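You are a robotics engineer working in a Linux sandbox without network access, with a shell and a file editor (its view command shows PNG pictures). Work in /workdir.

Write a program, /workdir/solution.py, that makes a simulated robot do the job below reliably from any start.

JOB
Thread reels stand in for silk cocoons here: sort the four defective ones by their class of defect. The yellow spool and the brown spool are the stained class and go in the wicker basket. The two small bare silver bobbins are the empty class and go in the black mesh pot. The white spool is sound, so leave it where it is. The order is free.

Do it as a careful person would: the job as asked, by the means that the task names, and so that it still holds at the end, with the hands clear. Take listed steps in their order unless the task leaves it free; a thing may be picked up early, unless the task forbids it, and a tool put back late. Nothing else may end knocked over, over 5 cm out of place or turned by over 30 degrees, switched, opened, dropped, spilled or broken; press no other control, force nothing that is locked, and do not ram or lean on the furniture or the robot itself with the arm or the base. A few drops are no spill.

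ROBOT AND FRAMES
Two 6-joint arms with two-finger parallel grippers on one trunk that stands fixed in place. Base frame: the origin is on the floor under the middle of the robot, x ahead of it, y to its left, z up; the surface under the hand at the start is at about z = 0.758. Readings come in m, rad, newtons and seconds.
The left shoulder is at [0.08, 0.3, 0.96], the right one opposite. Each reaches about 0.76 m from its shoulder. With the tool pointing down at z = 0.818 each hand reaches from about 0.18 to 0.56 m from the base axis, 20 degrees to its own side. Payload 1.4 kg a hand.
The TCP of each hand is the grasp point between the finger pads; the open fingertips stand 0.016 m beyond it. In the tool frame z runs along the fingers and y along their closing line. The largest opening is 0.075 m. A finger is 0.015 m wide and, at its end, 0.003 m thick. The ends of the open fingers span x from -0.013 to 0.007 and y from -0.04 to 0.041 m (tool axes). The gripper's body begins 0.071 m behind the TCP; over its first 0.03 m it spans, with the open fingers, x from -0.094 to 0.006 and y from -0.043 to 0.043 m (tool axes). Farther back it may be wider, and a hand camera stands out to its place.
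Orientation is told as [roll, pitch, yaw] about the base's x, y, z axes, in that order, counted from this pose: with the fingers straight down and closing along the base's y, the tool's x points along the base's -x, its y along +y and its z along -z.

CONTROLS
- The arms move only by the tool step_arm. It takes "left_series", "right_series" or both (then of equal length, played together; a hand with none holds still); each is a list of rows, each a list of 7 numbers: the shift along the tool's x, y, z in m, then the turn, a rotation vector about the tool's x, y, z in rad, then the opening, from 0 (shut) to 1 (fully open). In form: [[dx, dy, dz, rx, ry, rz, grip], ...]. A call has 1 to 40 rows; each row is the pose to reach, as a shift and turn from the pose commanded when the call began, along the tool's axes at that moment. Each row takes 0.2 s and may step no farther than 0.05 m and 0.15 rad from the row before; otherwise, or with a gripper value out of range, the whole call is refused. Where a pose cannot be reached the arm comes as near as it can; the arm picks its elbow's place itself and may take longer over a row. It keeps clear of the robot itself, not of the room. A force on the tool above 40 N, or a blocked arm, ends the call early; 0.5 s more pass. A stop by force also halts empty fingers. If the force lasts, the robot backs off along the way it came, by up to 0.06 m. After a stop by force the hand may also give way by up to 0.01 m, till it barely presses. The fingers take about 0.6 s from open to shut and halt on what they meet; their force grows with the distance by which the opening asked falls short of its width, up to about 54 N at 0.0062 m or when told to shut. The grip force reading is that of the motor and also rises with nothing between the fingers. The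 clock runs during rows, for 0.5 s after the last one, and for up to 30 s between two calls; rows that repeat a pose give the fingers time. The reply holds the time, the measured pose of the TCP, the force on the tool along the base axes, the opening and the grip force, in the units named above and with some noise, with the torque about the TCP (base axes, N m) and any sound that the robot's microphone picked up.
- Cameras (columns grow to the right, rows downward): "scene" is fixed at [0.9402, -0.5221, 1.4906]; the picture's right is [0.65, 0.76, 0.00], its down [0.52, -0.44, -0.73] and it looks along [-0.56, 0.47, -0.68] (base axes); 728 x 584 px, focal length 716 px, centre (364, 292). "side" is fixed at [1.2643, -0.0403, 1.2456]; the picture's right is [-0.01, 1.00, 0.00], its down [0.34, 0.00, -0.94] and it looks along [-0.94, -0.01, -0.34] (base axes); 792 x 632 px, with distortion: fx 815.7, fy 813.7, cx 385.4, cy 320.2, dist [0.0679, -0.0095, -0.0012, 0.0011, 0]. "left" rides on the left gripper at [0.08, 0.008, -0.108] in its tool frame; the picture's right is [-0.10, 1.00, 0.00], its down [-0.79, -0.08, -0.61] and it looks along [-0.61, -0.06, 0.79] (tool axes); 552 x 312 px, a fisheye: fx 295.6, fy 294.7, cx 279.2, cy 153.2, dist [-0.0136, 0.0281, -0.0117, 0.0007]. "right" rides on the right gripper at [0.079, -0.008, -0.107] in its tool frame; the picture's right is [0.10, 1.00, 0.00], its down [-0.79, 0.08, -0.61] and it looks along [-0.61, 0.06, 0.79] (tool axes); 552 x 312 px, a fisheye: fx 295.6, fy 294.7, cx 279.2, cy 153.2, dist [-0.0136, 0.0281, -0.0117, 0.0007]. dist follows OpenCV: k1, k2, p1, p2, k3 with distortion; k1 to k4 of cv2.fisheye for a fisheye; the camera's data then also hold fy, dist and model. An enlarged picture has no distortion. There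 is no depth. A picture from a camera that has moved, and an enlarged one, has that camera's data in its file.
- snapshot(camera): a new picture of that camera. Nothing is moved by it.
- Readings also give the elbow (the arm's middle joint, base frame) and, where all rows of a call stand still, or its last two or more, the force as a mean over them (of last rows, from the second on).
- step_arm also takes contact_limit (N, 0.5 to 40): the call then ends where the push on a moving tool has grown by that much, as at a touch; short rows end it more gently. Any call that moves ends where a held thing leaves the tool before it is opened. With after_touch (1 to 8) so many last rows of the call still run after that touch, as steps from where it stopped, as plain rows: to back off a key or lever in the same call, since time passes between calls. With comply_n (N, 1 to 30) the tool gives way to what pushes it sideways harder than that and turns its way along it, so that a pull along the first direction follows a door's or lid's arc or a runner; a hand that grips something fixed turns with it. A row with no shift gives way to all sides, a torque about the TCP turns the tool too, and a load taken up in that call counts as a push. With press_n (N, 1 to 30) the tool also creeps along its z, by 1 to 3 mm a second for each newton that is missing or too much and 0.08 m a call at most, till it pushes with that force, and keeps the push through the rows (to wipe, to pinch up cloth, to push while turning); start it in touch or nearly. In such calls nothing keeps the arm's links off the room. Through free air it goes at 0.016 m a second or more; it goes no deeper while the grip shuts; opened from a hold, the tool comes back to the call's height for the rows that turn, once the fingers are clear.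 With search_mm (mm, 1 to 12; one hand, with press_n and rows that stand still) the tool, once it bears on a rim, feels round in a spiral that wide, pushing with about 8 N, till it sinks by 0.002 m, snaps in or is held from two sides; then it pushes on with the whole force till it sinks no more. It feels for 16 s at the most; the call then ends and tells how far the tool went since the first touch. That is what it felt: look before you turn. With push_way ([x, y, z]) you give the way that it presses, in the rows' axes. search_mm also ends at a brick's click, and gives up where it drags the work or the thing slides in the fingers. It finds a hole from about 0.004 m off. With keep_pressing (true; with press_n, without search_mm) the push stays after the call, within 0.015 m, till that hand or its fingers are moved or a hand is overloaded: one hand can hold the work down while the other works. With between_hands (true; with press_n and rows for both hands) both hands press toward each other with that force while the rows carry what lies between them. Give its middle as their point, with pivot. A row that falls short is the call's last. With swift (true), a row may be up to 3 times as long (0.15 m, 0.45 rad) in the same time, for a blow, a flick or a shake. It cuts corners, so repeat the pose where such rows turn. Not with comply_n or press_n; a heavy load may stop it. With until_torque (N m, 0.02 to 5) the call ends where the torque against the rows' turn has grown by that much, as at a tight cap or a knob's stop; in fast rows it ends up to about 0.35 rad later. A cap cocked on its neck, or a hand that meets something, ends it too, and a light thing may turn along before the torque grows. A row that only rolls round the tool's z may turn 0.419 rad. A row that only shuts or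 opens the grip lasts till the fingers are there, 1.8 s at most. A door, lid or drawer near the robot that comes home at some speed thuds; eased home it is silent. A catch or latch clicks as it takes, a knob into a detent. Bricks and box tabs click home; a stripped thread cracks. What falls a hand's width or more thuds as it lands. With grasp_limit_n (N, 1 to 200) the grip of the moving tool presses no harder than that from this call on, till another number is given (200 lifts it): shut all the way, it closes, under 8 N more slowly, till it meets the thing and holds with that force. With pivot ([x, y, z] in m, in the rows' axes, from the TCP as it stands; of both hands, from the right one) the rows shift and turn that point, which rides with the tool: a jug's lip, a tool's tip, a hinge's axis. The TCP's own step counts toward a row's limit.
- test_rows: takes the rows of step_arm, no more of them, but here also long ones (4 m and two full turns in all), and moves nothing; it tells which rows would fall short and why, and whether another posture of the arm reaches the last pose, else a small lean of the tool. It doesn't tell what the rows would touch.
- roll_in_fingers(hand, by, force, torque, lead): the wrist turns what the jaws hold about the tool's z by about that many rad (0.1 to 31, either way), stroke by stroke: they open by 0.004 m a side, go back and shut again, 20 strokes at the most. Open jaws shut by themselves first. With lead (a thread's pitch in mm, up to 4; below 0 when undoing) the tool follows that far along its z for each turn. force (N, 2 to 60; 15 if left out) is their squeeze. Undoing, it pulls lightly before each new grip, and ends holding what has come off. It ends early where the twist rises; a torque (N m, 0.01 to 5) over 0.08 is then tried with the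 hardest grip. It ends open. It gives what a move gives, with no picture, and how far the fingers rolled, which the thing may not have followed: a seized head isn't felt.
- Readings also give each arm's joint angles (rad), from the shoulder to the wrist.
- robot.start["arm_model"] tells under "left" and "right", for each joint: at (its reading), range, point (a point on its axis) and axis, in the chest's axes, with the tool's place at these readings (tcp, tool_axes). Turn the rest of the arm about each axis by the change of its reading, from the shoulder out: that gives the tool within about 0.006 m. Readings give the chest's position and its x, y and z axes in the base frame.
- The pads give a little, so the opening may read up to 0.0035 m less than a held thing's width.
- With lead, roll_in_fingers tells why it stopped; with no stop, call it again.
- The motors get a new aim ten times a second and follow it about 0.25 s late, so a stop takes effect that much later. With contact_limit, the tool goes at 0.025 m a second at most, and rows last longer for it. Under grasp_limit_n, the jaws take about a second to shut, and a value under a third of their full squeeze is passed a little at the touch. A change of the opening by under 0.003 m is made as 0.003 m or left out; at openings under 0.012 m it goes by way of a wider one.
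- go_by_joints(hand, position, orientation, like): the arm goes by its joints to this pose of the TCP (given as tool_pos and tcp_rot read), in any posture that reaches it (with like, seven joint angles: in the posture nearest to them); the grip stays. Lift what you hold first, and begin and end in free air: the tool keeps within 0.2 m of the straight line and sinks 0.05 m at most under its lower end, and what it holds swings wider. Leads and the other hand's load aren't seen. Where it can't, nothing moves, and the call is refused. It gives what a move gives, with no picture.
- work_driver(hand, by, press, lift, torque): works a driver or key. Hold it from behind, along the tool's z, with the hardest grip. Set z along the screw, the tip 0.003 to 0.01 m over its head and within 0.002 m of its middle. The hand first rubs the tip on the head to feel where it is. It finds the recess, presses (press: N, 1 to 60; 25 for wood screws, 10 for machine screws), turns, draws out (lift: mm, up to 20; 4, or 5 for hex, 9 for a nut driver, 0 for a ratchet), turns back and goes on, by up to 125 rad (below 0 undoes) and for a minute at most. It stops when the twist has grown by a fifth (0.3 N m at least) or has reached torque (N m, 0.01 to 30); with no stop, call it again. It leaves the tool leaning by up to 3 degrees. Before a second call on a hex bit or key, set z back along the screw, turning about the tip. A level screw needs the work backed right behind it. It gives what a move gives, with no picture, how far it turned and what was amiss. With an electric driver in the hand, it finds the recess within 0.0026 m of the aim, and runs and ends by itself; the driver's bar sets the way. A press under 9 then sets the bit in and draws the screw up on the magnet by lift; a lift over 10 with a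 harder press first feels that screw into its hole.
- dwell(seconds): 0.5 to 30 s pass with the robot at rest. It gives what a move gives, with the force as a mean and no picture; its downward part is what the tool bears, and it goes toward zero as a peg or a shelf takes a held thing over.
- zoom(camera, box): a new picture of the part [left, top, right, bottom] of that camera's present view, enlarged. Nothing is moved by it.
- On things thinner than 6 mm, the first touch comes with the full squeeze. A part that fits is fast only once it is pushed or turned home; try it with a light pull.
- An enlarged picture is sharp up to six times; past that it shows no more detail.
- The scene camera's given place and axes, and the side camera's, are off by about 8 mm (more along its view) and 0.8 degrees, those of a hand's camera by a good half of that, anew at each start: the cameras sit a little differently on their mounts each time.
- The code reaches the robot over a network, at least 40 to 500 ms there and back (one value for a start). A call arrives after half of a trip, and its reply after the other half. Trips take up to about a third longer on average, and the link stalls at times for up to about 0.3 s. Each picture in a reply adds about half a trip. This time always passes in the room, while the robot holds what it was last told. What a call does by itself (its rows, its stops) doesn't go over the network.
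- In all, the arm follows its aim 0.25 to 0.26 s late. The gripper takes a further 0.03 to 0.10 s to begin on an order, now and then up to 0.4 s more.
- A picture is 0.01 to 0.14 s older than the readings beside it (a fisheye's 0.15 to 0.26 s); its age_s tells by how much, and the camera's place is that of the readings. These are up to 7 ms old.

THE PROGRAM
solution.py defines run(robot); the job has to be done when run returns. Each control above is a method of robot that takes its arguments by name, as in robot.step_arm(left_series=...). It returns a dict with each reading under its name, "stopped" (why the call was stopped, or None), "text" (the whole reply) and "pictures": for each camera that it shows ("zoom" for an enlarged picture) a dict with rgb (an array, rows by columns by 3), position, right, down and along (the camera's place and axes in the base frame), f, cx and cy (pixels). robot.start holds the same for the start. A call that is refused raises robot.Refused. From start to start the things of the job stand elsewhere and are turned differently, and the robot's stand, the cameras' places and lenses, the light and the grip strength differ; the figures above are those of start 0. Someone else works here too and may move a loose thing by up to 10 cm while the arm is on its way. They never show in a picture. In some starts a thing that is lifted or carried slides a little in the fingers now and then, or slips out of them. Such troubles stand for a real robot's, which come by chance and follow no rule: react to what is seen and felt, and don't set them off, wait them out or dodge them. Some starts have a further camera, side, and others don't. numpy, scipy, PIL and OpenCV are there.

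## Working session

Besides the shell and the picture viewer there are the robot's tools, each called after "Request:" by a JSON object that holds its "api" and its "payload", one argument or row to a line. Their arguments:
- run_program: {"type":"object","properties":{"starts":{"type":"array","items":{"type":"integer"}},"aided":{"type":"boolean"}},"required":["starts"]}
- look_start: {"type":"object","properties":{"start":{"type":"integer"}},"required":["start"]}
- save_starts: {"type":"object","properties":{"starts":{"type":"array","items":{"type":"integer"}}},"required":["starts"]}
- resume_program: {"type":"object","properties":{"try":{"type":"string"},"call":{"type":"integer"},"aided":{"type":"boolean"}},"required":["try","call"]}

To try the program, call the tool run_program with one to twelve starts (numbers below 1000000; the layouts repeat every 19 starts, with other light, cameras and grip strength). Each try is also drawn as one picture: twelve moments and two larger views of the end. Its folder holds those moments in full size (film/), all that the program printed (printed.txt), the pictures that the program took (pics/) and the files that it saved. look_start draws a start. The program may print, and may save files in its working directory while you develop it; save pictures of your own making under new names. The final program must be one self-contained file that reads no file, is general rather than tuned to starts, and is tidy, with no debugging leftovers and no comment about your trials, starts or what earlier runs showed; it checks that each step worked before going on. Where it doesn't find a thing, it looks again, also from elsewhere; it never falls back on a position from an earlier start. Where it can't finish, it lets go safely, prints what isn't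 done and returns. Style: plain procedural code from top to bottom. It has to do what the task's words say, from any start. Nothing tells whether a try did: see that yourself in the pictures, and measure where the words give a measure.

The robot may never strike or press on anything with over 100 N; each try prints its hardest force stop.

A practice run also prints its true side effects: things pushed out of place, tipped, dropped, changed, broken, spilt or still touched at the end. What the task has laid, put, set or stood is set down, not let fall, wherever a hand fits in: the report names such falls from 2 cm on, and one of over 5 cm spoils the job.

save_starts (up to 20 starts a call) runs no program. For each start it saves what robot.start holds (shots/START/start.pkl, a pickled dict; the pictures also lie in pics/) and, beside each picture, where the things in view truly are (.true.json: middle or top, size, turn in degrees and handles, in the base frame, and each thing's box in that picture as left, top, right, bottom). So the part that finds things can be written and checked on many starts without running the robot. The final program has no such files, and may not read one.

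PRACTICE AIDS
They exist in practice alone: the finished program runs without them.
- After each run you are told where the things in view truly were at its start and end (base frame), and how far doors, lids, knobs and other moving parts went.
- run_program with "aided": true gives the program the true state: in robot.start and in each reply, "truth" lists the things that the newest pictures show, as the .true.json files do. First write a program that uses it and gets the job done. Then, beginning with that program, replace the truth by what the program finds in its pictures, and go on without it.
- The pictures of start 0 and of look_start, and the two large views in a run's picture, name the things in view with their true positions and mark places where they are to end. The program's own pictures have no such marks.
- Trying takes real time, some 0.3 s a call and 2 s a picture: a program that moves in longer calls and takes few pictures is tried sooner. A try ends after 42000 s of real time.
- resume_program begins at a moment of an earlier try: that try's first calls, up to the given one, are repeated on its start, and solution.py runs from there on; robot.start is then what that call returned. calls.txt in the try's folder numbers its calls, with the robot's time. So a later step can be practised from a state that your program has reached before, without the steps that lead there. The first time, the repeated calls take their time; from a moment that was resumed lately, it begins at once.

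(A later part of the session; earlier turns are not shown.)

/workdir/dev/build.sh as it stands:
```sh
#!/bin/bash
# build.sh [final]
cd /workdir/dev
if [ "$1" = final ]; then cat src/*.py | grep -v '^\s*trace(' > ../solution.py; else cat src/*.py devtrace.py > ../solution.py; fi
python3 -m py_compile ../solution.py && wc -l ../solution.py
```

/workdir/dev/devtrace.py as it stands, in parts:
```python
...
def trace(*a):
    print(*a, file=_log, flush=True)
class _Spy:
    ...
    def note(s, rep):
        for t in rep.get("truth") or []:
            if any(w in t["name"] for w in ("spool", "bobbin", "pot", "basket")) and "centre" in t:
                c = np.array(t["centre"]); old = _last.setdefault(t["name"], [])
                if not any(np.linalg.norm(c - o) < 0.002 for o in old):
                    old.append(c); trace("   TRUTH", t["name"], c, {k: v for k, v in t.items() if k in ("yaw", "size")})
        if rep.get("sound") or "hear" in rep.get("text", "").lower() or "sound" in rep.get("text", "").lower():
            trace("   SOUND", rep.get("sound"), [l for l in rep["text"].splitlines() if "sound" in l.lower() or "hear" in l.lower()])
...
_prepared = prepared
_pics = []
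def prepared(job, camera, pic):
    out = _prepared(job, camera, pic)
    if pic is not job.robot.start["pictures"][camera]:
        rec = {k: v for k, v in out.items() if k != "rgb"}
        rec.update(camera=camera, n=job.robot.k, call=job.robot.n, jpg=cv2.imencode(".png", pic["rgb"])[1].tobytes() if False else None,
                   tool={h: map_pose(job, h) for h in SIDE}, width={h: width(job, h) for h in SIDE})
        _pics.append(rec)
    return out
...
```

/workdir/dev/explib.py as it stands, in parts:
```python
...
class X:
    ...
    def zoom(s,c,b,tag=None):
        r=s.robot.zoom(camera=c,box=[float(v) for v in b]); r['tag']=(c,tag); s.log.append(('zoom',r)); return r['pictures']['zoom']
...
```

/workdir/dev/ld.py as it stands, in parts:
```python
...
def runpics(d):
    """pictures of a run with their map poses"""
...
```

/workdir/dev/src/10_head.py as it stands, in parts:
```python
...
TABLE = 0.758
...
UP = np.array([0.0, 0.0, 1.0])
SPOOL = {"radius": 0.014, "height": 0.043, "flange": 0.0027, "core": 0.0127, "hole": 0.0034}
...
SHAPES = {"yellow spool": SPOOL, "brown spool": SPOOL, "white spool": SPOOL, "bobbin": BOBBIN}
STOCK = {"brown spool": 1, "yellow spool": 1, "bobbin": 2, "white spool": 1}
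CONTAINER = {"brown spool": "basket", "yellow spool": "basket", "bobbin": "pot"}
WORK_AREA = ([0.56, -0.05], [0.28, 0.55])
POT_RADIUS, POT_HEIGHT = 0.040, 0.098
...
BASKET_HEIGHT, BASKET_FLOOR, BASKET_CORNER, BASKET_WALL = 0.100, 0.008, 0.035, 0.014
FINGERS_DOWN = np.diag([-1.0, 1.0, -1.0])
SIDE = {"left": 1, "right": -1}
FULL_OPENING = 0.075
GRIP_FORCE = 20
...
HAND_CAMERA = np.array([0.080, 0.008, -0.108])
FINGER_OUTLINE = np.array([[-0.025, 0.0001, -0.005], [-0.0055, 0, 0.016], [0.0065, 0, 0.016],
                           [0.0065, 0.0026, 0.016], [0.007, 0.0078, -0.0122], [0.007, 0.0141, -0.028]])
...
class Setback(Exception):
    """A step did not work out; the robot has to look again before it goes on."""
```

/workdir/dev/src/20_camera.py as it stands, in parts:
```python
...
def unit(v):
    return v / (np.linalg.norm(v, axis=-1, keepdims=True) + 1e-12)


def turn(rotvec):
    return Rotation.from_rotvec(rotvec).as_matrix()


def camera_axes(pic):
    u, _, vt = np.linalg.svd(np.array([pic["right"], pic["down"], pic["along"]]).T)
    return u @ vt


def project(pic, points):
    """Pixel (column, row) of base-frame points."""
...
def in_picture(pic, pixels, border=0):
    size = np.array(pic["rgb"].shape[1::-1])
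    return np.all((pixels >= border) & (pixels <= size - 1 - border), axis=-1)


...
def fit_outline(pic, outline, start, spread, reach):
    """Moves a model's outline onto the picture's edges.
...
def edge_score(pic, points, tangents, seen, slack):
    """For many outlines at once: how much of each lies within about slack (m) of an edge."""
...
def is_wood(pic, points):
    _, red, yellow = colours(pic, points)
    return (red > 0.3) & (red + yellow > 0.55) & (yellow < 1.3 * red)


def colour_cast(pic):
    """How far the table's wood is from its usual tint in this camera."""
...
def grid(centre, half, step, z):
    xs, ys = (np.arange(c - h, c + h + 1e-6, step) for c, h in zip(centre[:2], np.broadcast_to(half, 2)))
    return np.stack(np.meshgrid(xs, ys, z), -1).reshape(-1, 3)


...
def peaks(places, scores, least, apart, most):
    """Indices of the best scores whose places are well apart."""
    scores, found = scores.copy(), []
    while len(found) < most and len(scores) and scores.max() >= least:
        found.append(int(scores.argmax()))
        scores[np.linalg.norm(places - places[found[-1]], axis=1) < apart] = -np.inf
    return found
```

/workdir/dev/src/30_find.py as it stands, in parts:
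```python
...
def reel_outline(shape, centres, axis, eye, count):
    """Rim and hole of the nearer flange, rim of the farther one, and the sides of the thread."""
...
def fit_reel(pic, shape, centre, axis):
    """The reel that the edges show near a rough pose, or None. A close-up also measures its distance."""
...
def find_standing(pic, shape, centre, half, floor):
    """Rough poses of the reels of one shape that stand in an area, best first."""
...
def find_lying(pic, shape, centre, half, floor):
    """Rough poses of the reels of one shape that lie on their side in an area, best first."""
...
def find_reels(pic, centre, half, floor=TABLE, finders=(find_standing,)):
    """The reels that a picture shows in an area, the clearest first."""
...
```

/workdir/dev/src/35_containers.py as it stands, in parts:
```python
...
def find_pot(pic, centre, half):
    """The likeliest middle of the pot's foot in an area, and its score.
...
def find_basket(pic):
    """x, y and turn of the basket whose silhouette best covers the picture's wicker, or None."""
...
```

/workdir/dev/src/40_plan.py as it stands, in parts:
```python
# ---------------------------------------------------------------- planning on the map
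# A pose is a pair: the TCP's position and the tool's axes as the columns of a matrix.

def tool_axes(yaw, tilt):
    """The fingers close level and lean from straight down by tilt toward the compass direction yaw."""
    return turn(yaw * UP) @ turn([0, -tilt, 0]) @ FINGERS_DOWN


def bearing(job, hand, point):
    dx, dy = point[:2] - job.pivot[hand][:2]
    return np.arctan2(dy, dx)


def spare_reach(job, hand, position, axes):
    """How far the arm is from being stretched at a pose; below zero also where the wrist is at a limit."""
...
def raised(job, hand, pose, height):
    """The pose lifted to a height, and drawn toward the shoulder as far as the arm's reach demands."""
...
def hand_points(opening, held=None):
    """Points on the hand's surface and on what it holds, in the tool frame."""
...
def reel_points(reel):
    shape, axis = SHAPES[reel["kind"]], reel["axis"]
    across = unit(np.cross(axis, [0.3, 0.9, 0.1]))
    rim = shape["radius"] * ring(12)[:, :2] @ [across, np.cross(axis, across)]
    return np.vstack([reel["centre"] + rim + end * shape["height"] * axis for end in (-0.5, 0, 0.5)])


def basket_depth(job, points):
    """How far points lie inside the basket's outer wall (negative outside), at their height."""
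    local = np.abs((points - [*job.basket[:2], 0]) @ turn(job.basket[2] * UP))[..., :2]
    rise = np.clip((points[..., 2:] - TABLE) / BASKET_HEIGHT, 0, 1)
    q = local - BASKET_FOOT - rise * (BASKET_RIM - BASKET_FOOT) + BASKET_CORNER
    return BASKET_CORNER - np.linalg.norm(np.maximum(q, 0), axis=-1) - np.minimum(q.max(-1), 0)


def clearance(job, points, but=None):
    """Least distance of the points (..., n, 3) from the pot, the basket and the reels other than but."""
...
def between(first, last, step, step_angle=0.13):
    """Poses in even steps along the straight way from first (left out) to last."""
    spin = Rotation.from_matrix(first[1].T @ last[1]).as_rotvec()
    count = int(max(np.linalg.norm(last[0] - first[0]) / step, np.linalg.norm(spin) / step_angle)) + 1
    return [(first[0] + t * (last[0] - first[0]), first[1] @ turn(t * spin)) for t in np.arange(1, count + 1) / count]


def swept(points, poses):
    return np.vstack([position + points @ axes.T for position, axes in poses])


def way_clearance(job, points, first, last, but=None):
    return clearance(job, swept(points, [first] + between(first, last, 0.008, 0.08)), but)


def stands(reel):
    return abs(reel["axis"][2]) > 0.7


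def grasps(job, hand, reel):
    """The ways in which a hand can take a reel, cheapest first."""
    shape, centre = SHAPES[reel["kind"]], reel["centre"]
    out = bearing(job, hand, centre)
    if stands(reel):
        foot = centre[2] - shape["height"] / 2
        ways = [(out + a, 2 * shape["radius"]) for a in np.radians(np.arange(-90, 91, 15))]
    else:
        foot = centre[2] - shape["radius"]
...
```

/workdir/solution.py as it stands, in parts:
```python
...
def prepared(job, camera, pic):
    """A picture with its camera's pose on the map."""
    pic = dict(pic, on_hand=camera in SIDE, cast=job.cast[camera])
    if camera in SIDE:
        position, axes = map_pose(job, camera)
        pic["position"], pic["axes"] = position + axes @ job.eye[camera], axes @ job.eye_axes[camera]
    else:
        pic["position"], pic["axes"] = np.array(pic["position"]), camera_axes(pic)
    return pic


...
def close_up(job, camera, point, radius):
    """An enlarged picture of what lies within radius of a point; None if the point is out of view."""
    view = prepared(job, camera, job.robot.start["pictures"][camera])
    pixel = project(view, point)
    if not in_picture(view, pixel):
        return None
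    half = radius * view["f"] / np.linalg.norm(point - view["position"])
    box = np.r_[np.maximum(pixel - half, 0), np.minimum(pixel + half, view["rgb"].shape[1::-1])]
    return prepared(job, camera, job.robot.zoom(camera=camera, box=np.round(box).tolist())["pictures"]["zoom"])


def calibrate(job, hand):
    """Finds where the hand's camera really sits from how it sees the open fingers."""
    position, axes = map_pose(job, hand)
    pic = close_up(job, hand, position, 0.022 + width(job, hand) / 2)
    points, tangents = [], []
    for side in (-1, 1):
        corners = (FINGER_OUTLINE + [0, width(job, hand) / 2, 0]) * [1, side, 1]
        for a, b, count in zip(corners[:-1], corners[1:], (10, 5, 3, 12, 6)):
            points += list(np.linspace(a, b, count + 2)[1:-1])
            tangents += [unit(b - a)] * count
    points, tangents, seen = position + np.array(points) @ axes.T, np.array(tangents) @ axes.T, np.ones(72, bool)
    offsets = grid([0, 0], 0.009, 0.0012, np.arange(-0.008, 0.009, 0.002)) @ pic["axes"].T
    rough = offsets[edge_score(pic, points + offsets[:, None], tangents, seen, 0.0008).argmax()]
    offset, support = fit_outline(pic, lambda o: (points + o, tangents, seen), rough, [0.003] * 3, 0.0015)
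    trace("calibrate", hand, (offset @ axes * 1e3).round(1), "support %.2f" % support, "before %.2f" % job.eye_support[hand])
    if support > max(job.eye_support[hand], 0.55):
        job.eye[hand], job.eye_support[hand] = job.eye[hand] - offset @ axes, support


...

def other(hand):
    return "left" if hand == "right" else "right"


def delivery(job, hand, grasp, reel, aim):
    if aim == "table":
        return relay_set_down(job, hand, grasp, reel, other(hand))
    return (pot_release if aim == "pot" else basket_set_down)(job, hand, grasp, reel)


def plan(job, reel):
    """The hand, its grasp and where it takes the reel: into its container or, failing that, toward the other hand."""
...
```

```bash
cd /workdir/dev; cat > src/50_move.py <<'E'


# ---------------------------------------------------------------- moving the arms
# An arm's readings differ from the map by a shift and a lean, which its camera measures as it works.

def to_arm(job, hand, pose):
    return pose[0] + job.shift[hand], job.lean[hand] @ pose[1]


def read_pose(job, hand):
    axes = Rotation.from_euler("xyz", job.readings[hand + "_tcp_rot"]).as_matrix() @ FINGERS_DOWN
    return np.array(job.readings[hand + "_tool_pos"]), axes


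def map_pose(job, hand):
    position, axes = read_pose(job, hand)
    return position - job.shift[hand], job.lean[hand].T @ axes


def width(job, hand):
    return job.readings[hand + "_grip_width"]


def step(job, hand, moves, **options):
    """Plays shifts and turns on one arm with its present grip."""
    rows = [[float(v) for v in (*move, job.opening[hand] / FULL_OPENING)] for move in moves]
    job.readings = job.robot.step_arm(**{hand + "_series": rows}, **options)
    trace("step", hand, "%.1f" % job.readings["t"], map_pose(job, hand)[0].round(4), "F", job.readings[hand + "_force"], "w", width(job, hand), job.readings["stopped"] or "", list(options) or "")
    if job.readings["stopped"]:
        raise Setback(job.readings["stopped"])


def play(job, hand, poses, stride=0.025):
    """Moves straight through poses on the map."""
    way = [read_pose(job, hand)]
    for pose in poses:
        way += between(way[-1], to_arm(job, hand, pose), stride)
    for first in range(0, len(way) - 1, 38):
        origin, axes = way[first]
        moves = [[*((p - origin) @ axes), *Rotation.from_matrix(axes.T @ r).as_rotvec()]
                 for p, r in way[first + 1:first + 39]]
        step(job, hand, moves + moves[-1:])


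def settle(job, hand, pose, within, stride=0.012):
    """Repeats a move until the soft joints have brought the tool there; returns whether it came near."""
    for tries in range(6):
        position, axes = map_pose(job, hand)
        miss = np.abs(position - pose[0])
        if np.all(miss < within) and np.trace(axes.T @ pose[1]) > 1 + 2 * np.cos(0.04):
            return True
        if tries == 5 or tries >= 3 and miss.max() > 0.012:
            trace("unsettled", (miss * 1e3).round(1))
            return miss.max() < 0.008
        play(job, hand, [pose], stride)


def lower(job, hand, pose, within):
    if not settle(job, hand, pose, within):
        raise Setback("something is in the hand's way")


def set_grip(job, hand, opening, **options):
    job.opening[hand] = min(opening, FULL_OPENING)
    step(job, hand, np.zeros((2, 6)), **options)


def travel(job, hand, goal, margin=0.025, least=0.0):
    """Goes up, across and down to a pose, as low as clears everything and at the least height given."""
    start = map_pose(job, hand)
    held = job.grasp["held"] if job.grasp and job.grasp["hand"] == hand else None
    points = hand_points(max(width(job, hand), job.opening[hand]), held)
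    best = None
    for height in np.arange(max(min(start[0][2], goal[0][2]), least), TABLE + 0.28, 0.012):
        rise, over = raised(job, hand, start, height), raised(job, hand, goal, height)
        across = swept(points, [rise] + between(rise, over, 0.012))
        gap = min(clearance(job, across), across[:, 2].min() - TABLE)
        if best is None or gap > best[0]:
            best = gap, rise, over
        if gap >= margin:
            break
    if best:
        settle(job, hand, best[1], 0.008, 0.02)
    play(job, hand, [best[2], goal] if best else [goal])


def park(job, hand):
    """Swings an arm out to its side, where it hides nothing and leaves room for the other."""
    yaw = SIDE[hand] * np.radians(55)
    position = job.pivot[hand] + [0.31 * np.cos(yaw), 0.31 * np.sin(yaw), -0.03]
    if np.linalg.norm(read_pose(job, hand)[0] - position) > 0.04:
        travel(job, hand, (position - job.shift[hand], tool_axes(yaw, 0.0)), 0.04, TABLE + 0.165)
E
cat > src/60_look.py <<'E'


# ---------------------------------------------------------------- looking

def prepared(job, camera, pic, enlarged=False):
    """A picture with its camera's pose on the map."""
    pic = dict(pic, on_hand=camera in SIDE, enlarged=enlarged, cast=job.cast[camera])
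    if camera in SIDE:
        position, axes = map_pose(job, camera)
        pic["position"], pic["axes"] = position + axes @ job.eye[camera], axes @ job.eye_axes[camera]
    else:
        pic["position"], pic["axes"] = pic["position"] + job.scene_shift, camera_axes(pic)
    return pic


def picture(job, camera):
    return prepared(job, camera, job.robot.snapshot(camera=camera)["pictures"][camera])


def close_up(job, camera, point, radius):
    """An enlarged picture of what lies within radius of a point; None if the point is out of view."""
    view = prepared(job, camera, job.robot.start["pictures"][camera])
    pixel = project(view, point)
    half = radius * view["f"] / np.linalg.norm(point - view["position"])
    if not in_picture(view, pixel, -half / 3):
        return None
    box = np.r_[np.maximum(pixel - half, 0), np.minimum(pixel + half, view["rgb"].shape[1::-1])]
    return prepared(job, camera, job.robot.zoom(camera=camera, box=np.round(box).tolist())["pictures"]["zoom"], True)


def calibrate(job, hand):
    """Finds where the hand's camera really sits from how it sees the open fingers."""
    position, axes = map_pose(job, hand)
    pic = close_up(job, hand, position, 0.022 + width(job, hand) / 2)
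    points, tangents = [], []
    for side in (-1, 1):
        corners = (FINGER_OUTLINE + [0, width(job, hand) / 2, 0]) * [1, side, 1]
        for a, b, count in zip(corners[:-1], corners[1:], (10, 5, 3, 12, 6)):
            points += list(np.linspace(a, b, count + 2)[1:-1])
            tangents += [unit(b - a)] * count
    points, tangents = position + np.array(points) @ axes.T, np.array(tangents) @ axes.T
    seen = np.ones(len(points), bool)
    offsets = grid([0, 0], 0.0108, 0.0012, np.arange(-5, 6) * 0.002) @ pic["axes"].T
    rough = offsets[edge_score(pic, points + offsets[:, None], tangents, seen, 0.0008).argmax()]
    offset, support = fit_outline(pic, lambda o: (points + o, tangents, seen), rough, [0.003] * 3, 0.0015)
    trace("calibrate", hand, (offset @ axes * 1e3).round(1), "support %.2f" % support, "before %.2f" % job.eye_support[hand])
    if support > max(job.eye_support[hand], 0.55):
        job.eye[hand], job.eye_support[hand] = job.eye[hand] - offset @ axes, support


def sight(job, camera, reel, doubt, other_axes=()):
    """The reel as a close-up shows it within doubt of where it is thought to be, or None."""
    shape, centre = SHAPES[reel["kind"]], reel["centre"]
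    pic = close_up(job, camera, centre, doubt + 0.012 + shape["height"] / 2)
    if pic is None:
        return None
    places = centre + grid([0, 0], min(doubt, 0.02), 0.0012, 0.0) @ pic["axes"].T
    poses = []
    for axis in (reel["axis"], *other_axes):
        scores = edge_score(pic, *reel_outline(shape, places, axis, pic["position"], 24), 0.0012)
        poses += [(places[i], axis) for i in peaks(places, scores, 0.2, 0.004, 3)]
    if stands(reel):
        poses += find_standing(pic, shape, centre, doubt, centre[2] - shape["height"] / 2)[:4]
    elif doubt > 0.02:
        poses += find_lying(pic, shape, centre, doubt, centre[2] - shape["radius"])[:6]
    fits = [fit_reel(pic, shape, *pose) for pose in poses]
    trace("  fits", camera, [f and (f["kind"], round(f["support"], 2)) for f in fits])
    fits = [f for f in fits if f and f["kind"] in (reel["kind"], "spool") and f["support"] > 0.7]
    best = max(fits, key=lambda f: f["support"] - 5 * np.linalg.norm(f["centre"] - centre), default=None)
    trace("sight", camera, reel["kind"], "doubt", doubt, best and ("dev", ((best["centre"] - centre) * 1e3).round(1), "axis", best["axis"].round(3), "%.2f" % best["support"]))
    return best and dict(best, kind=reel["kind"], eye=pic["position"])


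def align(job, hand, reel, seen, trust):
    """Corrects the arm's shift, and by the share trust its lean, so that the reel as seen falls on the map's."""
    position, axes = map_pose(job, hand)
    in_tool = (seen["centre"] - position) @ axes
    tip = np.cross(UP, seen["axis"] * np.sign(seen["axis"][2]))
    if stands(reel) and np.linalg.norm(tip) < 0.15:
        job.lean[hand] = job.lean[hand] @ turn(trust * (0.5 if reel["kind"] == "bobbin" else 1) * tip)
    position, axes = map_pose(job, hand)
    job.shift[hand] = job.shift[hand] + position + axes @ in_tool - reel["centre"]
    trace("align", hand, "shift", (job.shift[hand] * 1e3).round(1), "lean", np.degrees(Rotation.from_matrix(job.lean[hand]).as_rotvec()).round(1))


def look_from_above(job, hand, point, but=None, skip=0):
    """Brings the hand's camera to bear on a point, from the first side with a free view, skipping some."""
    poses = []
    for twist in (0.0, 0.6, -0.6, 1.1, -1.1):
        yaw = bearing(job, hand, point) + twist
        position = np.r_[point[:2] - 0.095 * np.array([np.cos(yaw), np.sin(yaw)]), TABLE]
        poses.append(raised(job, hand, (position, tool_axes(yaw, 0.1)), TABLE + 0.155))
    free = [pose for pose in poses if view_clearance(job, pose, point, but) > 0.012] or poses
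    travel(job, hand, free[skip % len(free)])
    if job.eye_support[hand] < 0.85:
        calibrate(job, hand)


def approach(job, hand, reel):
    """Finds a mapped reel with the hand's camera and ties the arm to the map by it.

    A large difference counts as the arm's error only if the scene camera shows the reel unmoved,
    now or in the next survey.
    """
    look_from_above(job, hand, reel["centre"], reel, len(failures_at(job, reel)))
    seen = sight(job, hand, reel, 0.075)
    if not seen:
        lose_track(job, reel)
    if distance(seen, reel) > 0.018 and np.linalg.norm(reel["centre"] - job.doubted) > 0.005:
        if not sight(job, "scene", reel, 0.003):
            job.doubted = reel["centre"]
            reel.update(at_rest(job, seen))
            raise Setback(f"the {reel['kind']} is not where it was")
    align(job, hand, reel, seen, 0.7)
    job.aligned.add(hand)
    if other(hand) not in job.aligned:
        job.shift[other(hand)] = job.shift[hand] * [1, 1, 0]


# ---------------------------------------------------------------- keeping the map

def distance(reel, another):
    return np.linalg.norm(reel["centre"] - another["centre"])


def floor_at(job, point):
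    return TABLE + BASKET_FLOOR * (job.basket is not None and basket_depth(job, point) > 0)


def at_rest(job, seen):
    """A reel for the map: upright or flat, and slid along the line of sight until it rests on the floor."""
    shape = SHAPES[seen["kind"]]
    height = floor_at(job, seen["centre"]) + (shape["height"] / 2 if stands(seen) else shape["radius"])
    ray = seen["centre"] - seen["eye"]
    centre = seen["eye"] + ray * (height - seen["eye"][2]) / ray[2]
    if seen["kind"] == "bobbin":
        inside = job.pot is not None and np.linalg.norm((centre - job.pot)[:2]) < POT_RADIUS
    else:
        inside = floor_at(job, centre) > TABLE
    return {"kind": seen["kind"], "centre": centre, "axis": UP if stands(seen) else unit(seen["axis"] * [1, 1, 0]),
            "sorted": bool(inside)}


def remember(job, seen):
    """Puts the reels that were seen on the map, each in place of the old one that it most likely is."""
    reels = []
    for kind, count in STOCK.items():
        count -= bool(job.grasp and job.grasp["held"]["kind"] == kind)
        new = [reel for reel in seen if reel["kind"] == kind][:count]
        old = [reel for reel in job.reels if reel["kind"] == kind]
        old.sort(key=lambda reel: min([distance(reel, n) + (reel["sorted"] != n["sorted"]) for n in new], default=0))
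        reels += new + old[::-1][:count - len(new)] if len(new) + len(old) > count or not old else new + [
            reel for reel in old if all(distance(reel, n) > 0.02 for n in new)]
    job.reels = reels


def lose_track(job, reel):
    job.reels = [r for r in job.reels if r is not reel]
    job.hints.append(reel["centre"])
    raise Setback(f"the {reel['kind']} is not to be seen where it was")


def gauge_scene(job):
    """Corrects the scene camera's distance by the size at which it sees the spools, and maps the bare wood."""
    pic = picture(job, "scene")
    spools = [sight(job, "scene", reel, 0.008) for reel in find_reels(pic, *WORK_AREA) if reel["kind"] != "bobbin"]
    errors = [spool["centre"][2] - TABLE - SPOOL["height"] / 2 for spool in spools if spool]
    if errors:
        job.scene_shift = -np.median(errors) * pic["axes"][:, 2] / pic["axes"][2, 2]
        pic["position"] = pic["position"] + job.scene_shift
    trace("gauge", np.round(errors, 4), job.scene_shift)
    places = grid([0.6, 0.0], [0.4, 0.7], 0.005, TABLE)
    wood = (in_picture(pic, project(pic, places)) & is_wood(pic, places)).reshape(281, 161).astype(np.uint8)
    job.wood = places[wood.ravel() > 0][:, :2]
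    _, patches, sizes, _ = cv2.connectedComponentsWithStats(cv2.erode(wood, np.ones((3, 3))))
    top = np.isin(patches.ravel(), 1 + np.flatnonzero(sizes[1:, cv2.CC_STAT_AREA] > 300))
    job.table_outline = cv2.convexHull((places[top, :2] * 1000).astype(np.float32))


def survey(job):
    """Parks the arms and brings the map up to date with what the scene camera sees."""
    for hand in SIDE:
        park(job, hand)
    pic = picture(job, "scene")
    basket = find_basket(pic)
    if basket is not None:
        for reel in job.reels:
            if reel["sorted"] and reel["kind"] != "bobbin":
                reel["centre"] = reel["centre"] + np.r_[basket[:2] - job.basket[:2], 0]
        job.basket = basket
    pot, score = find_pot(pic, *WORK_AREA)
    if score > 0.33:
        job.pot = pot
    seen = []
    for rough in find_reels(pic, *WORK_AREA):
        known = [r for r in job.reels if r["kind"] == rough["kind"] and distance(r, rough) < 0.003 and stands(r)]
        close = None if known else sight(job, "scene", rough, 0.008)
        if known or close:
            seen += known or [at_rest(job, close)]
        elif not job.searched:
            job.hints.append(rough["centre"])
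    remember(job, seen)
    trace("survey", job.basket, job.pot, "%.2f" % score, [(r["kind"][:2], r["centre"].round(3).tolist(), "S" if r["sorted"] else "", "" if stands(r) else "L") for r in job.reels])


def lacking(job):
    """The things that are not on the map."""
    kinds = [reel["kind"] for reel in job.reels]
    return ([kind for kind, count in STOCK.items() if kinds.count(kind) < count]
            + ["pot"] * (job.pot is None) + ["basket"] * (job.basket is None))


def inspect(job, camera, point):
    """Adds to the map what it lacks and a close-up shows round a point, standing or lying."""
    pic = close_up(job, camera, point, 0.12)
    if pic is None:
        return
    if job.pot is None:
        pot, score = find_pot(pic, point, 0.08)
        job.pot = np.r_[pot[:2], TABLE] if score > 0.5 else None
    if job.basket is None and camera in SIDE:
        job.basket = find_basket(picture(job, camera))
    for rough in find_reels(pic, point, 0.085, floor_at(job, point), (find_standing, find_lying)):
        if rough["kind"] in lacking(job) and all(distance(rough, reel) > 0.02 for reel in job.reels):
            seen = sight(job, camera, rough, 0.006)
            if seen and seen["support"] > 0.78:
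                job.reels.append(at_rest(job, seen))
                trace("found", camera, job.reels[-1])


def search(job):
    """Looks for what the map lacks, from the likeliest places outward, with the scene camera and the hands."""
    hints = np.array([[*hint[:2], TABLE] for hint in job.hints or [WORK_AREA[0]]])
    cells = np.vstack([hints, grid(*WORK_AREA, 0.14, TABLE)])
    far = np.linalg.norm(cells[:, None] - hints, axis=2).min(1)
    for (low, high), by_hand in itertools.product(((0, 0.01), (0.01, 0.22), (0.22, 2)), (False, True)):
        for i in sorted(np.flatnonzero((far >= low) & (far < high)), key=lambda i: (by_hand and cells[i, 1] > 0.05, far[i])):
            if not lacking(job):
                return
            hand = "left" if cells[i, 1] > 0.05 else "right"
            park(job, other(hand))
            if not by_hand:
                park(job, hand)
                inspect(job, "scene", cells[i])
                continue
            if not job.aligned and job.reels:
                approach(job, hand, min(job.reels, key=lambda reel: np.linalg.norm(reel["centre"] - job.pivot[hand])))
            job.opening[hand] = 0.06
            look_from_above(job, hand, cells[i])
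            inspect(job, hand, cells[i])
E
cat > src/70_task.py <<'E'


# ---------------------------------------------------------------- the steps of the job

def pick(job, reel, grasp):
    """Takes a reel, correcting the hand by its camera all the way down."""
    hand, (position, axes) = grasp["hand"], grasp["pose"]
    park(job, other(hand))
    job.opening[hand] = grasp["opening"]
    over = position + (grasp["rise"] + 0.012) * UP
    near = raised(job, hand, (over + axes @ [0.018, 0, -0.024], axes), over[2] + 0.025)
    try:
        approach(job, hand, reel)
        travel(job, hand, near, 0.02)
        for pose, within, doubt, trust in ((near, 0.008, 0.02, 0.7), ((over, axes), 0.003, 0.012, 0.7),
                                           (grasp["pose"], 0.003, 0.008, 0.0)):
            lower(job, hand, pose, within)
            seen = sight(job, hand, reel, doubt)
            if not seen or distance(seen, reel) > doubt:
                lose_track(job, reel)
            align(job, hand, reel, seen, trust)
        lower(job, hand, grasp["pose"], [0.003, 0.003, 0.0015 if reel["kind"] == "bobbin" else 0.003])
        set_grip(job, hand, 0.0, grasp_limit_n=GRIP_FORCE)
        if abs(width(job, hand) - grasp["width"]) > 0.005:
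            set_grip(job, hand, grasp["opening"])
            raise Setback(f"the fingers missed the {reel['kind']}")
    except Setback:
        job.failures.append({"centre": reel["centre"], "hand": hand, "yaw": grasp["yaw"]})
        raise
    job.reels, job.grasp = [r for r in job.reels if r is not reel], grasp


def check_hold(job):
    """Makes sure that the reel is still in the fingers."""
    hand, kind = job.grasp["hand"], job.grasp["held"]["kind"]
    if width(job, hand) < 0.006:
        job.grasp = None
        job.hints.append(map_pose(job, hand)[0])
        raise Setback(f"the {kind} slipped out of the fingers")


def measure_hold(job):
    """Measures how the reel sits in the fingers, and the lean of the hand that brings it back as it stood."""
    check_hold(job)
    grasp, held = job.grasp, job.grasp["held"]
    position, axes = map_pose(job, grasp["hand"])
    reel = dict(held, centre=position + axes @ held["centre"], axis=axes @ held["axis"])
    seen = sight(job, grasp["hand"], reel, 0.015, [axes @ turn([0, a, 0]) @ held["axis"] for a in (-0.3, 0.3)])
    if seen and abs((seen["centre"] - position) @ axes[:, 1]) < 0.008:
        axis = seen["axis"] @ axes * np.sign(seen["axis"] @ reel["axis"])
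        grasp["tilt"] = np.clip(grasp["tilt"] + np.arcsin(np.cross(held["axis"], axis)[1]), 0.0, 0.95)
        grasp["held"] = dict(held, centre=(seen["centre"] - position) @ axes, axis=axis)
        trace("held", ((grasp["held"]["centre"] - held["centre"]) * 1e3).round(1), "tilt %.0f" % np.degrees(grasp["tilt"]))


def let_go(job):
    """Opens the fingers a little and lifts them off; returns the reel as it was left."""
    check_hold(job)
    hand, held = job.grasp["hand"], job.grasp["held"]
    position, axes = map_pose(job, hand)
    job.grasp = None
    job.hints.append(position)
    set_grip(job, hand, width(job, hand) + 0.016)
    settle(job, hand, raised(job, hand, map_pose(job, hand), position[2] + 0.04), 0.008)
    return dict(held, centre=position + axes @ held["centre"], axis=axes @ held["axis"])


def set_down(job, end):
    """Lowers the held reel until the table or the basket's floor bears it, and lets go."""
    grasp, hand = job.grasp, job.grasp["hand"]
    position, axes = end["pose"]
    into_basket = floor_at(job, end["place"]) > TABLE
    travel(job, hand, raised(job, hand, end["pose"], position[2] + (0.115 if into_basket else 0.03)))
    if into_basket and np.linalg.norm(job.basket - job.doubted) > 0.01:
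        basket = find_basket(picture(job, "scene"))
        if basket is not None and np.linalg.norm(basket[:2] - job.basket[:2]) > 0.025:
            job.doubted = job.basket
            raise Setback("the basket is not where it was")
    play(job, hand, [raised(job, hand, end["pose"], position[2] + 0.035)], 0.015)
    measure_hold(job)
    axes = tool_axes(end["yaw"], grasp["tilt"])
    position = resting_pose(grasp["held"], end["place"], axes)[0]
    lower(job, hand, (position + 0.012 * UP, axes), 0.005)
    for _ in range(4):
        before = map_pose(job, hand)[0][2]
        step(job, hand, np.zeros((6, 6)), press_n=2, push_way=(-UP @ map_pose(job, hand)[1]).tolist())
        height = map_pose(job, hand)[0][2]
        if height < position[2] - 0.025:
            raise Setback("nothing bears the reel")
        if height > before - 0.002:
            break
    trace("down", round((height - position[2]) * 1e3, 1))
    reel = let_go(job)
    seen = sight(job, hand, reel, 0.015)
    if not seen:
        raise Setback(f"the {reel['kind']} did not stay as it was set down")
    job.reels.append(at_rest(job, seen))
    job.hints.pop()


def drop_in_pot(job, end):
    """Brings the held bobbin inside the pot's rim, checked by the hand's camera, and lets go."""
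    grasp, hand = job.grasp, job.grasp["hand"]
    for tilt, height in ((min(end["tilt"], 0.45), 0.045), (end["tilt"], 0.03)):
        axes = tool_axes(end["yaw"], tilt)
        position = job.pot + (POT_HEIGHT + height) * UP - axes @ grasp["held"]["centre"]
        pose = raised(job, hand, (position, axes), TABLE)
        travel(job, hand, pose, 0.02)
        settle(job, hand, pose, 0.008)
        pot, score = find_pot(picture(job, hand), job.pot, 0.1)
        trace("pot", ((pot - job.pot) * 1e3).round(1), "%.2f" % score, "tilt %.0f" % np.degrees(tilt))
        if score > 0.38 and np.linalg.norm(pot - job.pot) < 0.025:
            job.shift[hand] = job.shift[hand] + pot - job.pot
        elif np.linalg.norm(job.pot - job.doubted) > 0.01:
            job.doubted = job.pot
            raise Setback("the pot is not where it was")
    measure_hold(job)
    end = pot_release(job, grasp, [end["twist"]], [end["tilt"]]) or end
    lower(job, hand, (end["pose"][0] + 0.025 * UP, end["pose"][1]), 0.004)
    lower(job, hand, end["pose"], 0.004)
    let_go(job)
    job.reels.append({"kind": "bobbin", "centre": job.pot + 0.01 * UP, "axis": UP, "sorted": True})
    job.hints.pop()


def deliver(job):
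    """Takes the held reel to its container, or to the other hand's reach, or else back onto the table."""
    grasp, hand = job.grasp, job.grasp["hand"]
    position, axes = map_pose(job, hand)
    settle(job, hand, raised(job, hand, (position, axes), TABLE + 0.06), 0.012)
    measure_hold(job)
    end = best_end(job, grasp) or table_set_down(job, grasp, hand)
    trace("end", end and {k: v for k, v in end.items() if k != "pose"})
    if end is None:
        raise Setback("there is no free place for the reel")
    (set_down if "place" in end else drop_in_pot)(job, end)


def sort_next(job):
    """Moves one reel on its way; returns whether there was one that could be moved."""
    if not job.grasp:
        if lacking(job) and (job.hints or not job.searched):
            search(job)
        job.hints, job.searched = [], True
        plans = ((reel, best_grasp(job, reel)) for reel in job.reels if reel["kind"] in CONTAINER and not reel["sorted"])
        reel, grasp = next((plan for plan in plans if plan[1]), (None, None))
        if not grasp:
            return False
        pick(job, reel, grasp)
    deliver(job)
    return True


def new_job(robot):
    pictures = robot.start["pictures"]
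    job = SimpleNamespace(
        robot=robot, readings=robot.start, opening=dict.fromkeys(SIDE, FULL_OPENING), grasp=None,
        reels=[], pot=None, basket=None, wood=None, table_outline=None,
        hints=[], searched=False, failures=[], doubted=np.zeros(3),
        shift={hand: np.zeros(3) for hand in SIDE}, lean={hand: np.eye(3) for hand in SIDE}, aligned=set(),
        pivot={hand: np.array([0.06, 0.3 * side, 0.96]) for hand, side in SIDE.items()},
        eye={hand: HAND_CAMERA * [1, side, 1] for hand, side in SIDE.items()}, eye_support=dict.fromkeys(SIDE, 0.0),
        scene_shift=np.zeros(3), cast={camera: colour_cast(pic) for camera, pic in pictures.items()})
    job.eye_axes = {hand: read_pose(job, hand)[1].T @ camera_axes(pictures[hand]) for hand in SIDE}
    return job


def run(robot):
    job = new_job(robot)
    for _ in range(24):
        try:
            if job.wood is None:
                for hand in SIDE:
                    park(job, hand)
                gauge_scene(job)
            if job.grasp:
                set_grip(job, job.grasp["hand"], 0.0)
                check_hold(job)
            survey(job)
            if not sort_next(job):
                break
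        except (Setback, robot.Refused) as trouble:
            trace("SETBACK", trouble)
            print(f"Looking again: {trouble}"[:90])
    left = [reel["kind"] for reel in job.reels if reel["kind"] in CONTAINER and not reel["sorted"]]
    print("Not done:", left, lacking(job)) if left or lacking(job) else print("Done.")
E
python3 - <<'E'
p='src/40_plan.py'; s=open(p).read()
a=s.index('def grasps(job')
s=s[:a]+'''def view_clearance(job, pose, point, but):
    """How freely the camera of a hand at a pose sees a point."""
    return clearance(job, np.linspace(pose[0] + pose[1] @ (HAND_CAMERA * [1, 0, 1]), point, 50), but)


def bare_share(job, point, radius):
    """How much of the table within radius of a point shows bare wood."""
    return np.sum(np.linalg.norm(job.wood - point[:2], axis=1) < radius) * 0.005 ** 2 / (np.pi * radius ** 2)


def failures_at(job, reel):
    return [failure for failure in job.failures if distance(failure, reel) < 0.015]


def grasps(job, hand, reel):
    """The ways in which a hand can take a reel, cheapest first."""
    shape, centre = SHAPES[reel["kind"]], reel["centre"]
    out = bearing(job, hand, centre)
    if stands(reel):
        foot = centre[2] - shape["height"] / 2
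        ways = [(out + a, 2 * shape["radius"]) for a in np.radians(np.arange(-90, 91, 15))]
    else:
        foot = centre[2] - shape["radius"]
        along = np.arctan2(reel["axis"][1], reel["axis"][0])
        ways = [(along + k * np.pi / 2, shape["height"] if k % 2 else 2 * shape["radius"]) for k in range(4)]
    tips_up = (0.016 if stands(reel) else 0.004) if shape is SPOOL else 0.002
    top = reel_points(reel)[:, 2].max()
    found = []
    for (yaw, width), tilt in itertools.product(ways, np.radians(np.arange(5, 46, 5))):
        axes = tool_axes(yaw, tilt)
        position = centre - axes @ ([-0.002, 0, 0.002] if tips_up > 0.01 else [-0.001, 0, 0.009])
        position[2] = foot + tips_up - (axes @ [0.0065, 0, 0.016])[2]
        spare = spare_reach(job, hand, position + (top - foot) * UP, axes)
        if min(spare, spare_reach(job, hand, position, axes)) < 0.002:
            continue
        for room in (0.012, 0.007):
            opening = min(width + 2 * room, FULL_OPENING)
            points = hand_points(opening)
            gap = way_clearance(job, points, (position, axes), (position + 0.06 * UP, axes), reel)
            if gap < 0.004 or (position + points[-24:] @ axes.T)[:, 2].min() < TABLE + 0.015:
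                continue
            cost = (0.03 / min(gap, 0.025) + 0.8 * angle_between(yaw, out) + 2 * abs(tilt - 0.26)
                    + 60 * (0.012 - room) + 40 * max(0.02 - spare, 0) + 0.3 * (width > 0.04)
                    + 3 * (view_clearance(job, (position, axes), centre, reel) < 0.008)
                    + 4 * sum(f["hand"] == hand and angle_between(f["yaw"], yaw) < 0.4 for f in failures_at(job, reel)))
            if tips_up < 0.01:
                cost += sum(1 - min(bare_share(job, centre + side * opening / 2 * axes[:, 1], 0.008), 1)
                            for side in (-1, 1))
            found.append({"hand": hand, "pose": (position, axes), "yaw": yaw, "tilt": tilt, "width": width,
                          "opening": opening, "rise": top - foot - tips_up, "cost": cost,
                          "held": dict(reel, centre=(centre - position) @ axes, axis=reel["axis"] @ axes)})
    return sorted(found, key=lambda grasp: grasp["cost"])


def resting_pose(held, place, axes):
    """The pose at which the held reel is over a place and its lowest point is at that place's height."""
    position = place - axes @ held["centre"]
    position[2] = place[2] - (reel_points(held) @ axes.T)[:, 2].min()
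    return position, axes


def best_set_down(job, grasp, places, costs, but):
    """The cheapest pose for setting the held reel down at one of the places, leaning as it was taken."""
    def risk(gap):
        return (0.05 / np.clip(gap, 0.001, 0.04)) ** 2

    if not len(places):
        return None
    hand, held = grasp["hand"], grasp["held"]
    points = hand_points(min(grasp["width"] + 0.016, FULL_OPENING), held)
    out = bearing(job, hand, places.mean(0))
    options = []
    for twist in np.radians(np.arange(-75, 76, 15)):
        axes = tool_axes(out + twist, grasp["tilt"])
        positions = places + resting_pose(held, np.zeros(3), axes)[0]
        gaps = clearance(job, positions[:, None] + points @ axes.T, but)
        options += [(cost + 0.5 * abs(twist), gap, place, out + twist, (position, axes))
                    for cost, gap, place, position in zip(costs, gaps, places, positions) if gap > 0.006]
    best = None
    for cost, gap, place, yaw, pose in sorted(options, key=lambda option: option[0] + risk(option[1])):
        if best and cost + risk(gap) >= best["cost"]:
            break
        spare = min(spare_reach(job, hand, *pose), spare_reach(job, hand, pose[0] + 0.03 * UP, pose[1]))
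        if spare > 0.002:
            gap = way_clearance(job, points, pose, raised(job, hand, pose, pose[0][2] + 0.115), but)
            cost += risk(gap) + 30 * max(0.02 - spare, 0)
            if gap > 0.006 and (best is None or cost < best["cost"]):
                best = {"pose": pose, "place": place, "yaw": yaw, "cost": cost, "gap": gap}
    return best


def basket_set_down(job, grasp, but=None):
    places = grid(job.basket, 0.13, 0.015, TABLE + BASKET_FLOOR)
    near = np.linalg.norm(places - job.pivot[grasp["hand"]], axis=1)
    places = places[(basket_depth(job, places) > 0.045) & (near < 0.7)]
    return best_set_down(job, grasp, places, np.zeros(len(places)), but)


def table_set_down(job, grasp, taker, but=None):
    """A set-down on bare table, well off its edge, from where the hand taker can take the reel on."""
    places = grid([0.5, 0.0], [0.2, 0.3], 0.015, TABLE)
    far = np.linalg.norm((places - job.pivot[taker])[:, :2], axis=1)
    near = np.linalg.norm((places - job.pivot[grasp["hand"]])[:, :2], axis=1)
    edge = np.array([cv2.pointPolygonTest(job.table_outline, tuple(p[:2] * 1000), True) / 1000 for p in places])
    bare = np.array([bare_share(job, place, 0.03) for place in places])
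    costs = (25 * np.maximum(far - 0.50, 0) + 40 * np.maximum(0.08 - edge, 0) + 2 * np.maximum(0.9 - bare, 0)
             + 0.06 / np.clip(clearance(job, places[:, None] + [0.02 * UP, 0.1 * UP], but), 1e-3, 0.09))
    usable = (edge > 0.03) & (far < 0.62) & (near < 0.64)
    if job.basket is not None:
        usable &= basket_depth(job, places) < 0
    if job.pot is not None:
        usable &= np.linalg.norm(places - job.pot, axis=1) > POT_RADIUS
    return best_set_down(job, grasp, places[usable], costs[usable], but)


def pot_release(job, grasp, twists, tilts, but=None):
    """The lowest pose at which the held bobbin is inside the pot's rim and the hand is clear of it."""
    hand, held = grasp["hand"], grasp["held"]
    points = hand_points(grasp["width"] + 0.008, held)
    out = bearing(job, hand, job.pot)
    forward = np.array([np.cos(out), np.sin(out), 0])
    heights = POT_HEIGHT + np.arange(0.03, -0.06, -0.003)
    best = None
    for twist, tilt, ahead in itertools.product(twists, tilts, (0.0, 0.006, -0.006, -0.012)):
        axes = tool_axes(out + twist, tilt)
        positions = job.pot + ahead * forward + heights[:, None] * UP - axes @ held["centre"]
        if min(spare_reach(job, hand, positions[i], axes) for i in (0, 12)) < 0.002:
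            continue
        shell = positions[:, None] + points @ axes.T
        clear = ((clearance(job, shell, but) > 0.007) & (clearance(job, shell[:, -60:-36], but) > 0.015)
                 & (shell[..., 2].min(-1) > TABLE + 0.02))
        lowest = np.argmin(np.r_[clear, False]) - 1
        cost = 30 * heights[lowest] + 0.5 * abs(twist) + 0.3 * tilt + 25 * abs(ahead)
        if lowest >= 0 and (best is None or cost < best["cost"]):
            best = {"pose": (positions[lowest], axes), "twist": twist, "yaw": out + twist, "tilt": tilt, "cost": cost}
    return best


def best_end(job, grasp, but=None):
    """Where a grasped reel is best taken: into its container or, at a price, toward the other hand."""
    hand, container = grasp["hand"], job.pot if grasp["held"]["kind"] == "bobbin" else job.basket
    if container is None:
        return None
    if container is job.pot:
        end = pot_release(job, grasp, np.radians([0, -20, 20, -40, 40]), np.radians(np.arange(15, 81, 5)), but)
    else:
        end = basket_set_down(job, grasp, but)
    other_is_nearer = container[1] * SIDE[hand] < 0
    if end is None or other_is_nearer and end["cost"] > 7:
        relay = table_set_down(job, grasp, other(hand), but)
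        if relay:
            relay["cost"] += 6 if other_is_nearer else 60
            end = relay if end is None or relay["cost"] < end["cost"] else end
    return end


def best_grasp(job, reel):
    """The grasp, of either hand, that with its way on costs least; None if there is none."""
    best, least = None, np.inf
    ways = sorted(grasps(job, "left", reel) + grasps(job, "right", reel), key=lambda grasp: grasp["cost"])
    tried = set()
    for grasp in ways:
        sort = grasp["hand"], grasp["width"], reel["kind"] == "bobbin" or grasp["tilt"]
        if sort not in tried and grasp["cost"] + 1.5 < least:
            tried.add(sort)
            end = best_end(job, grasp, reel)
            if end and grasp["cost"] + end["cost"] < least:
                best, least = grasp, grasp["cost"] + end["cost"]
    trace("plan", reel["kind"], reel["centre"].round(3), best and (best["hand"], round(np.degrees(best["tilt"])), round(np.degrees(best["yaw"] - bearing(job, best["hand"], reel["centre"]))), best["opening"], round(best["cost"], 1), round(least, 1)))
    return best
'''
s=s.replace('''def bearing(job''','''def other(hand):
    return "left" if hand == "right" else "right"


def angle_between(yaw, another):
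    return abs((yaw - another + np.pi) % (2 * np.pi) - np.pi)


def bearing(job''')
open(p,'w').write(s)
p='src/60_look.py'; s=open(p).read()
a=s.index('def remember'); b=s.index('def lose_track')
s=s[:a]+'''def remember(job, seen):
    """Puts the reels that were seen on the map; of the old ones, those least like them fill up the count."""
    reels = []
    for kind, count in STOCK.items():
        count -= bool(job.grasp and job.grasp["held"]["kind"] == kind)
        new = [reel for reel in seen if reel["kind"] == kind]
        old = [reel for reel in job.reels if reel["kind"] == kind and all(distance(reel, n) > 0.018 for n in new)]
        old.sort(key=lambda reel: (not reel["sorted"], -min((distance(reel, n) for n in new), default=0)))
        reels += (new + old)[:count]
    job.reels = reels


'''+s[b:]
open(p,'w').write(s)
p='devtrace.py'; s=open(p).read()
s=s.replace("def prepared(job, camera, pic):\n    out = _prepared(job, camera, pic)","def prepared(job, camera, pic, enlarged=False):\n    out = _prepared(job, camera, pic, enlarged)")
s=s.replace('''old.append(c); trace("   TRUTH", t["name"], c, {k: v for k, v in t.items() if k in ("yaw", "size")})''','''old.append(c); trace("   TRUTH", t["name"], c, t.get("yaw"))''')
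s=s.replace('''    print(*a, file=_log, flush=True)''','''    print(" ".join(str(x) for x in a).replace("np.float64", "").replace("array", ""), file=_log, flush=True)''')
open(p,'w').write(s)
E
cat > lg.sh <<'E'
#!/bin/bash
# lg.sh run pattern : compact log
for d in "${@:2}"; do echo "== $d"; grep -E "$1" /workdir/runs/$d/log.txt | cut -c1-${W:-190}; done
E
chmod +x lg.sh; ./build.sh
```

```text
1286 ../solution.py
```

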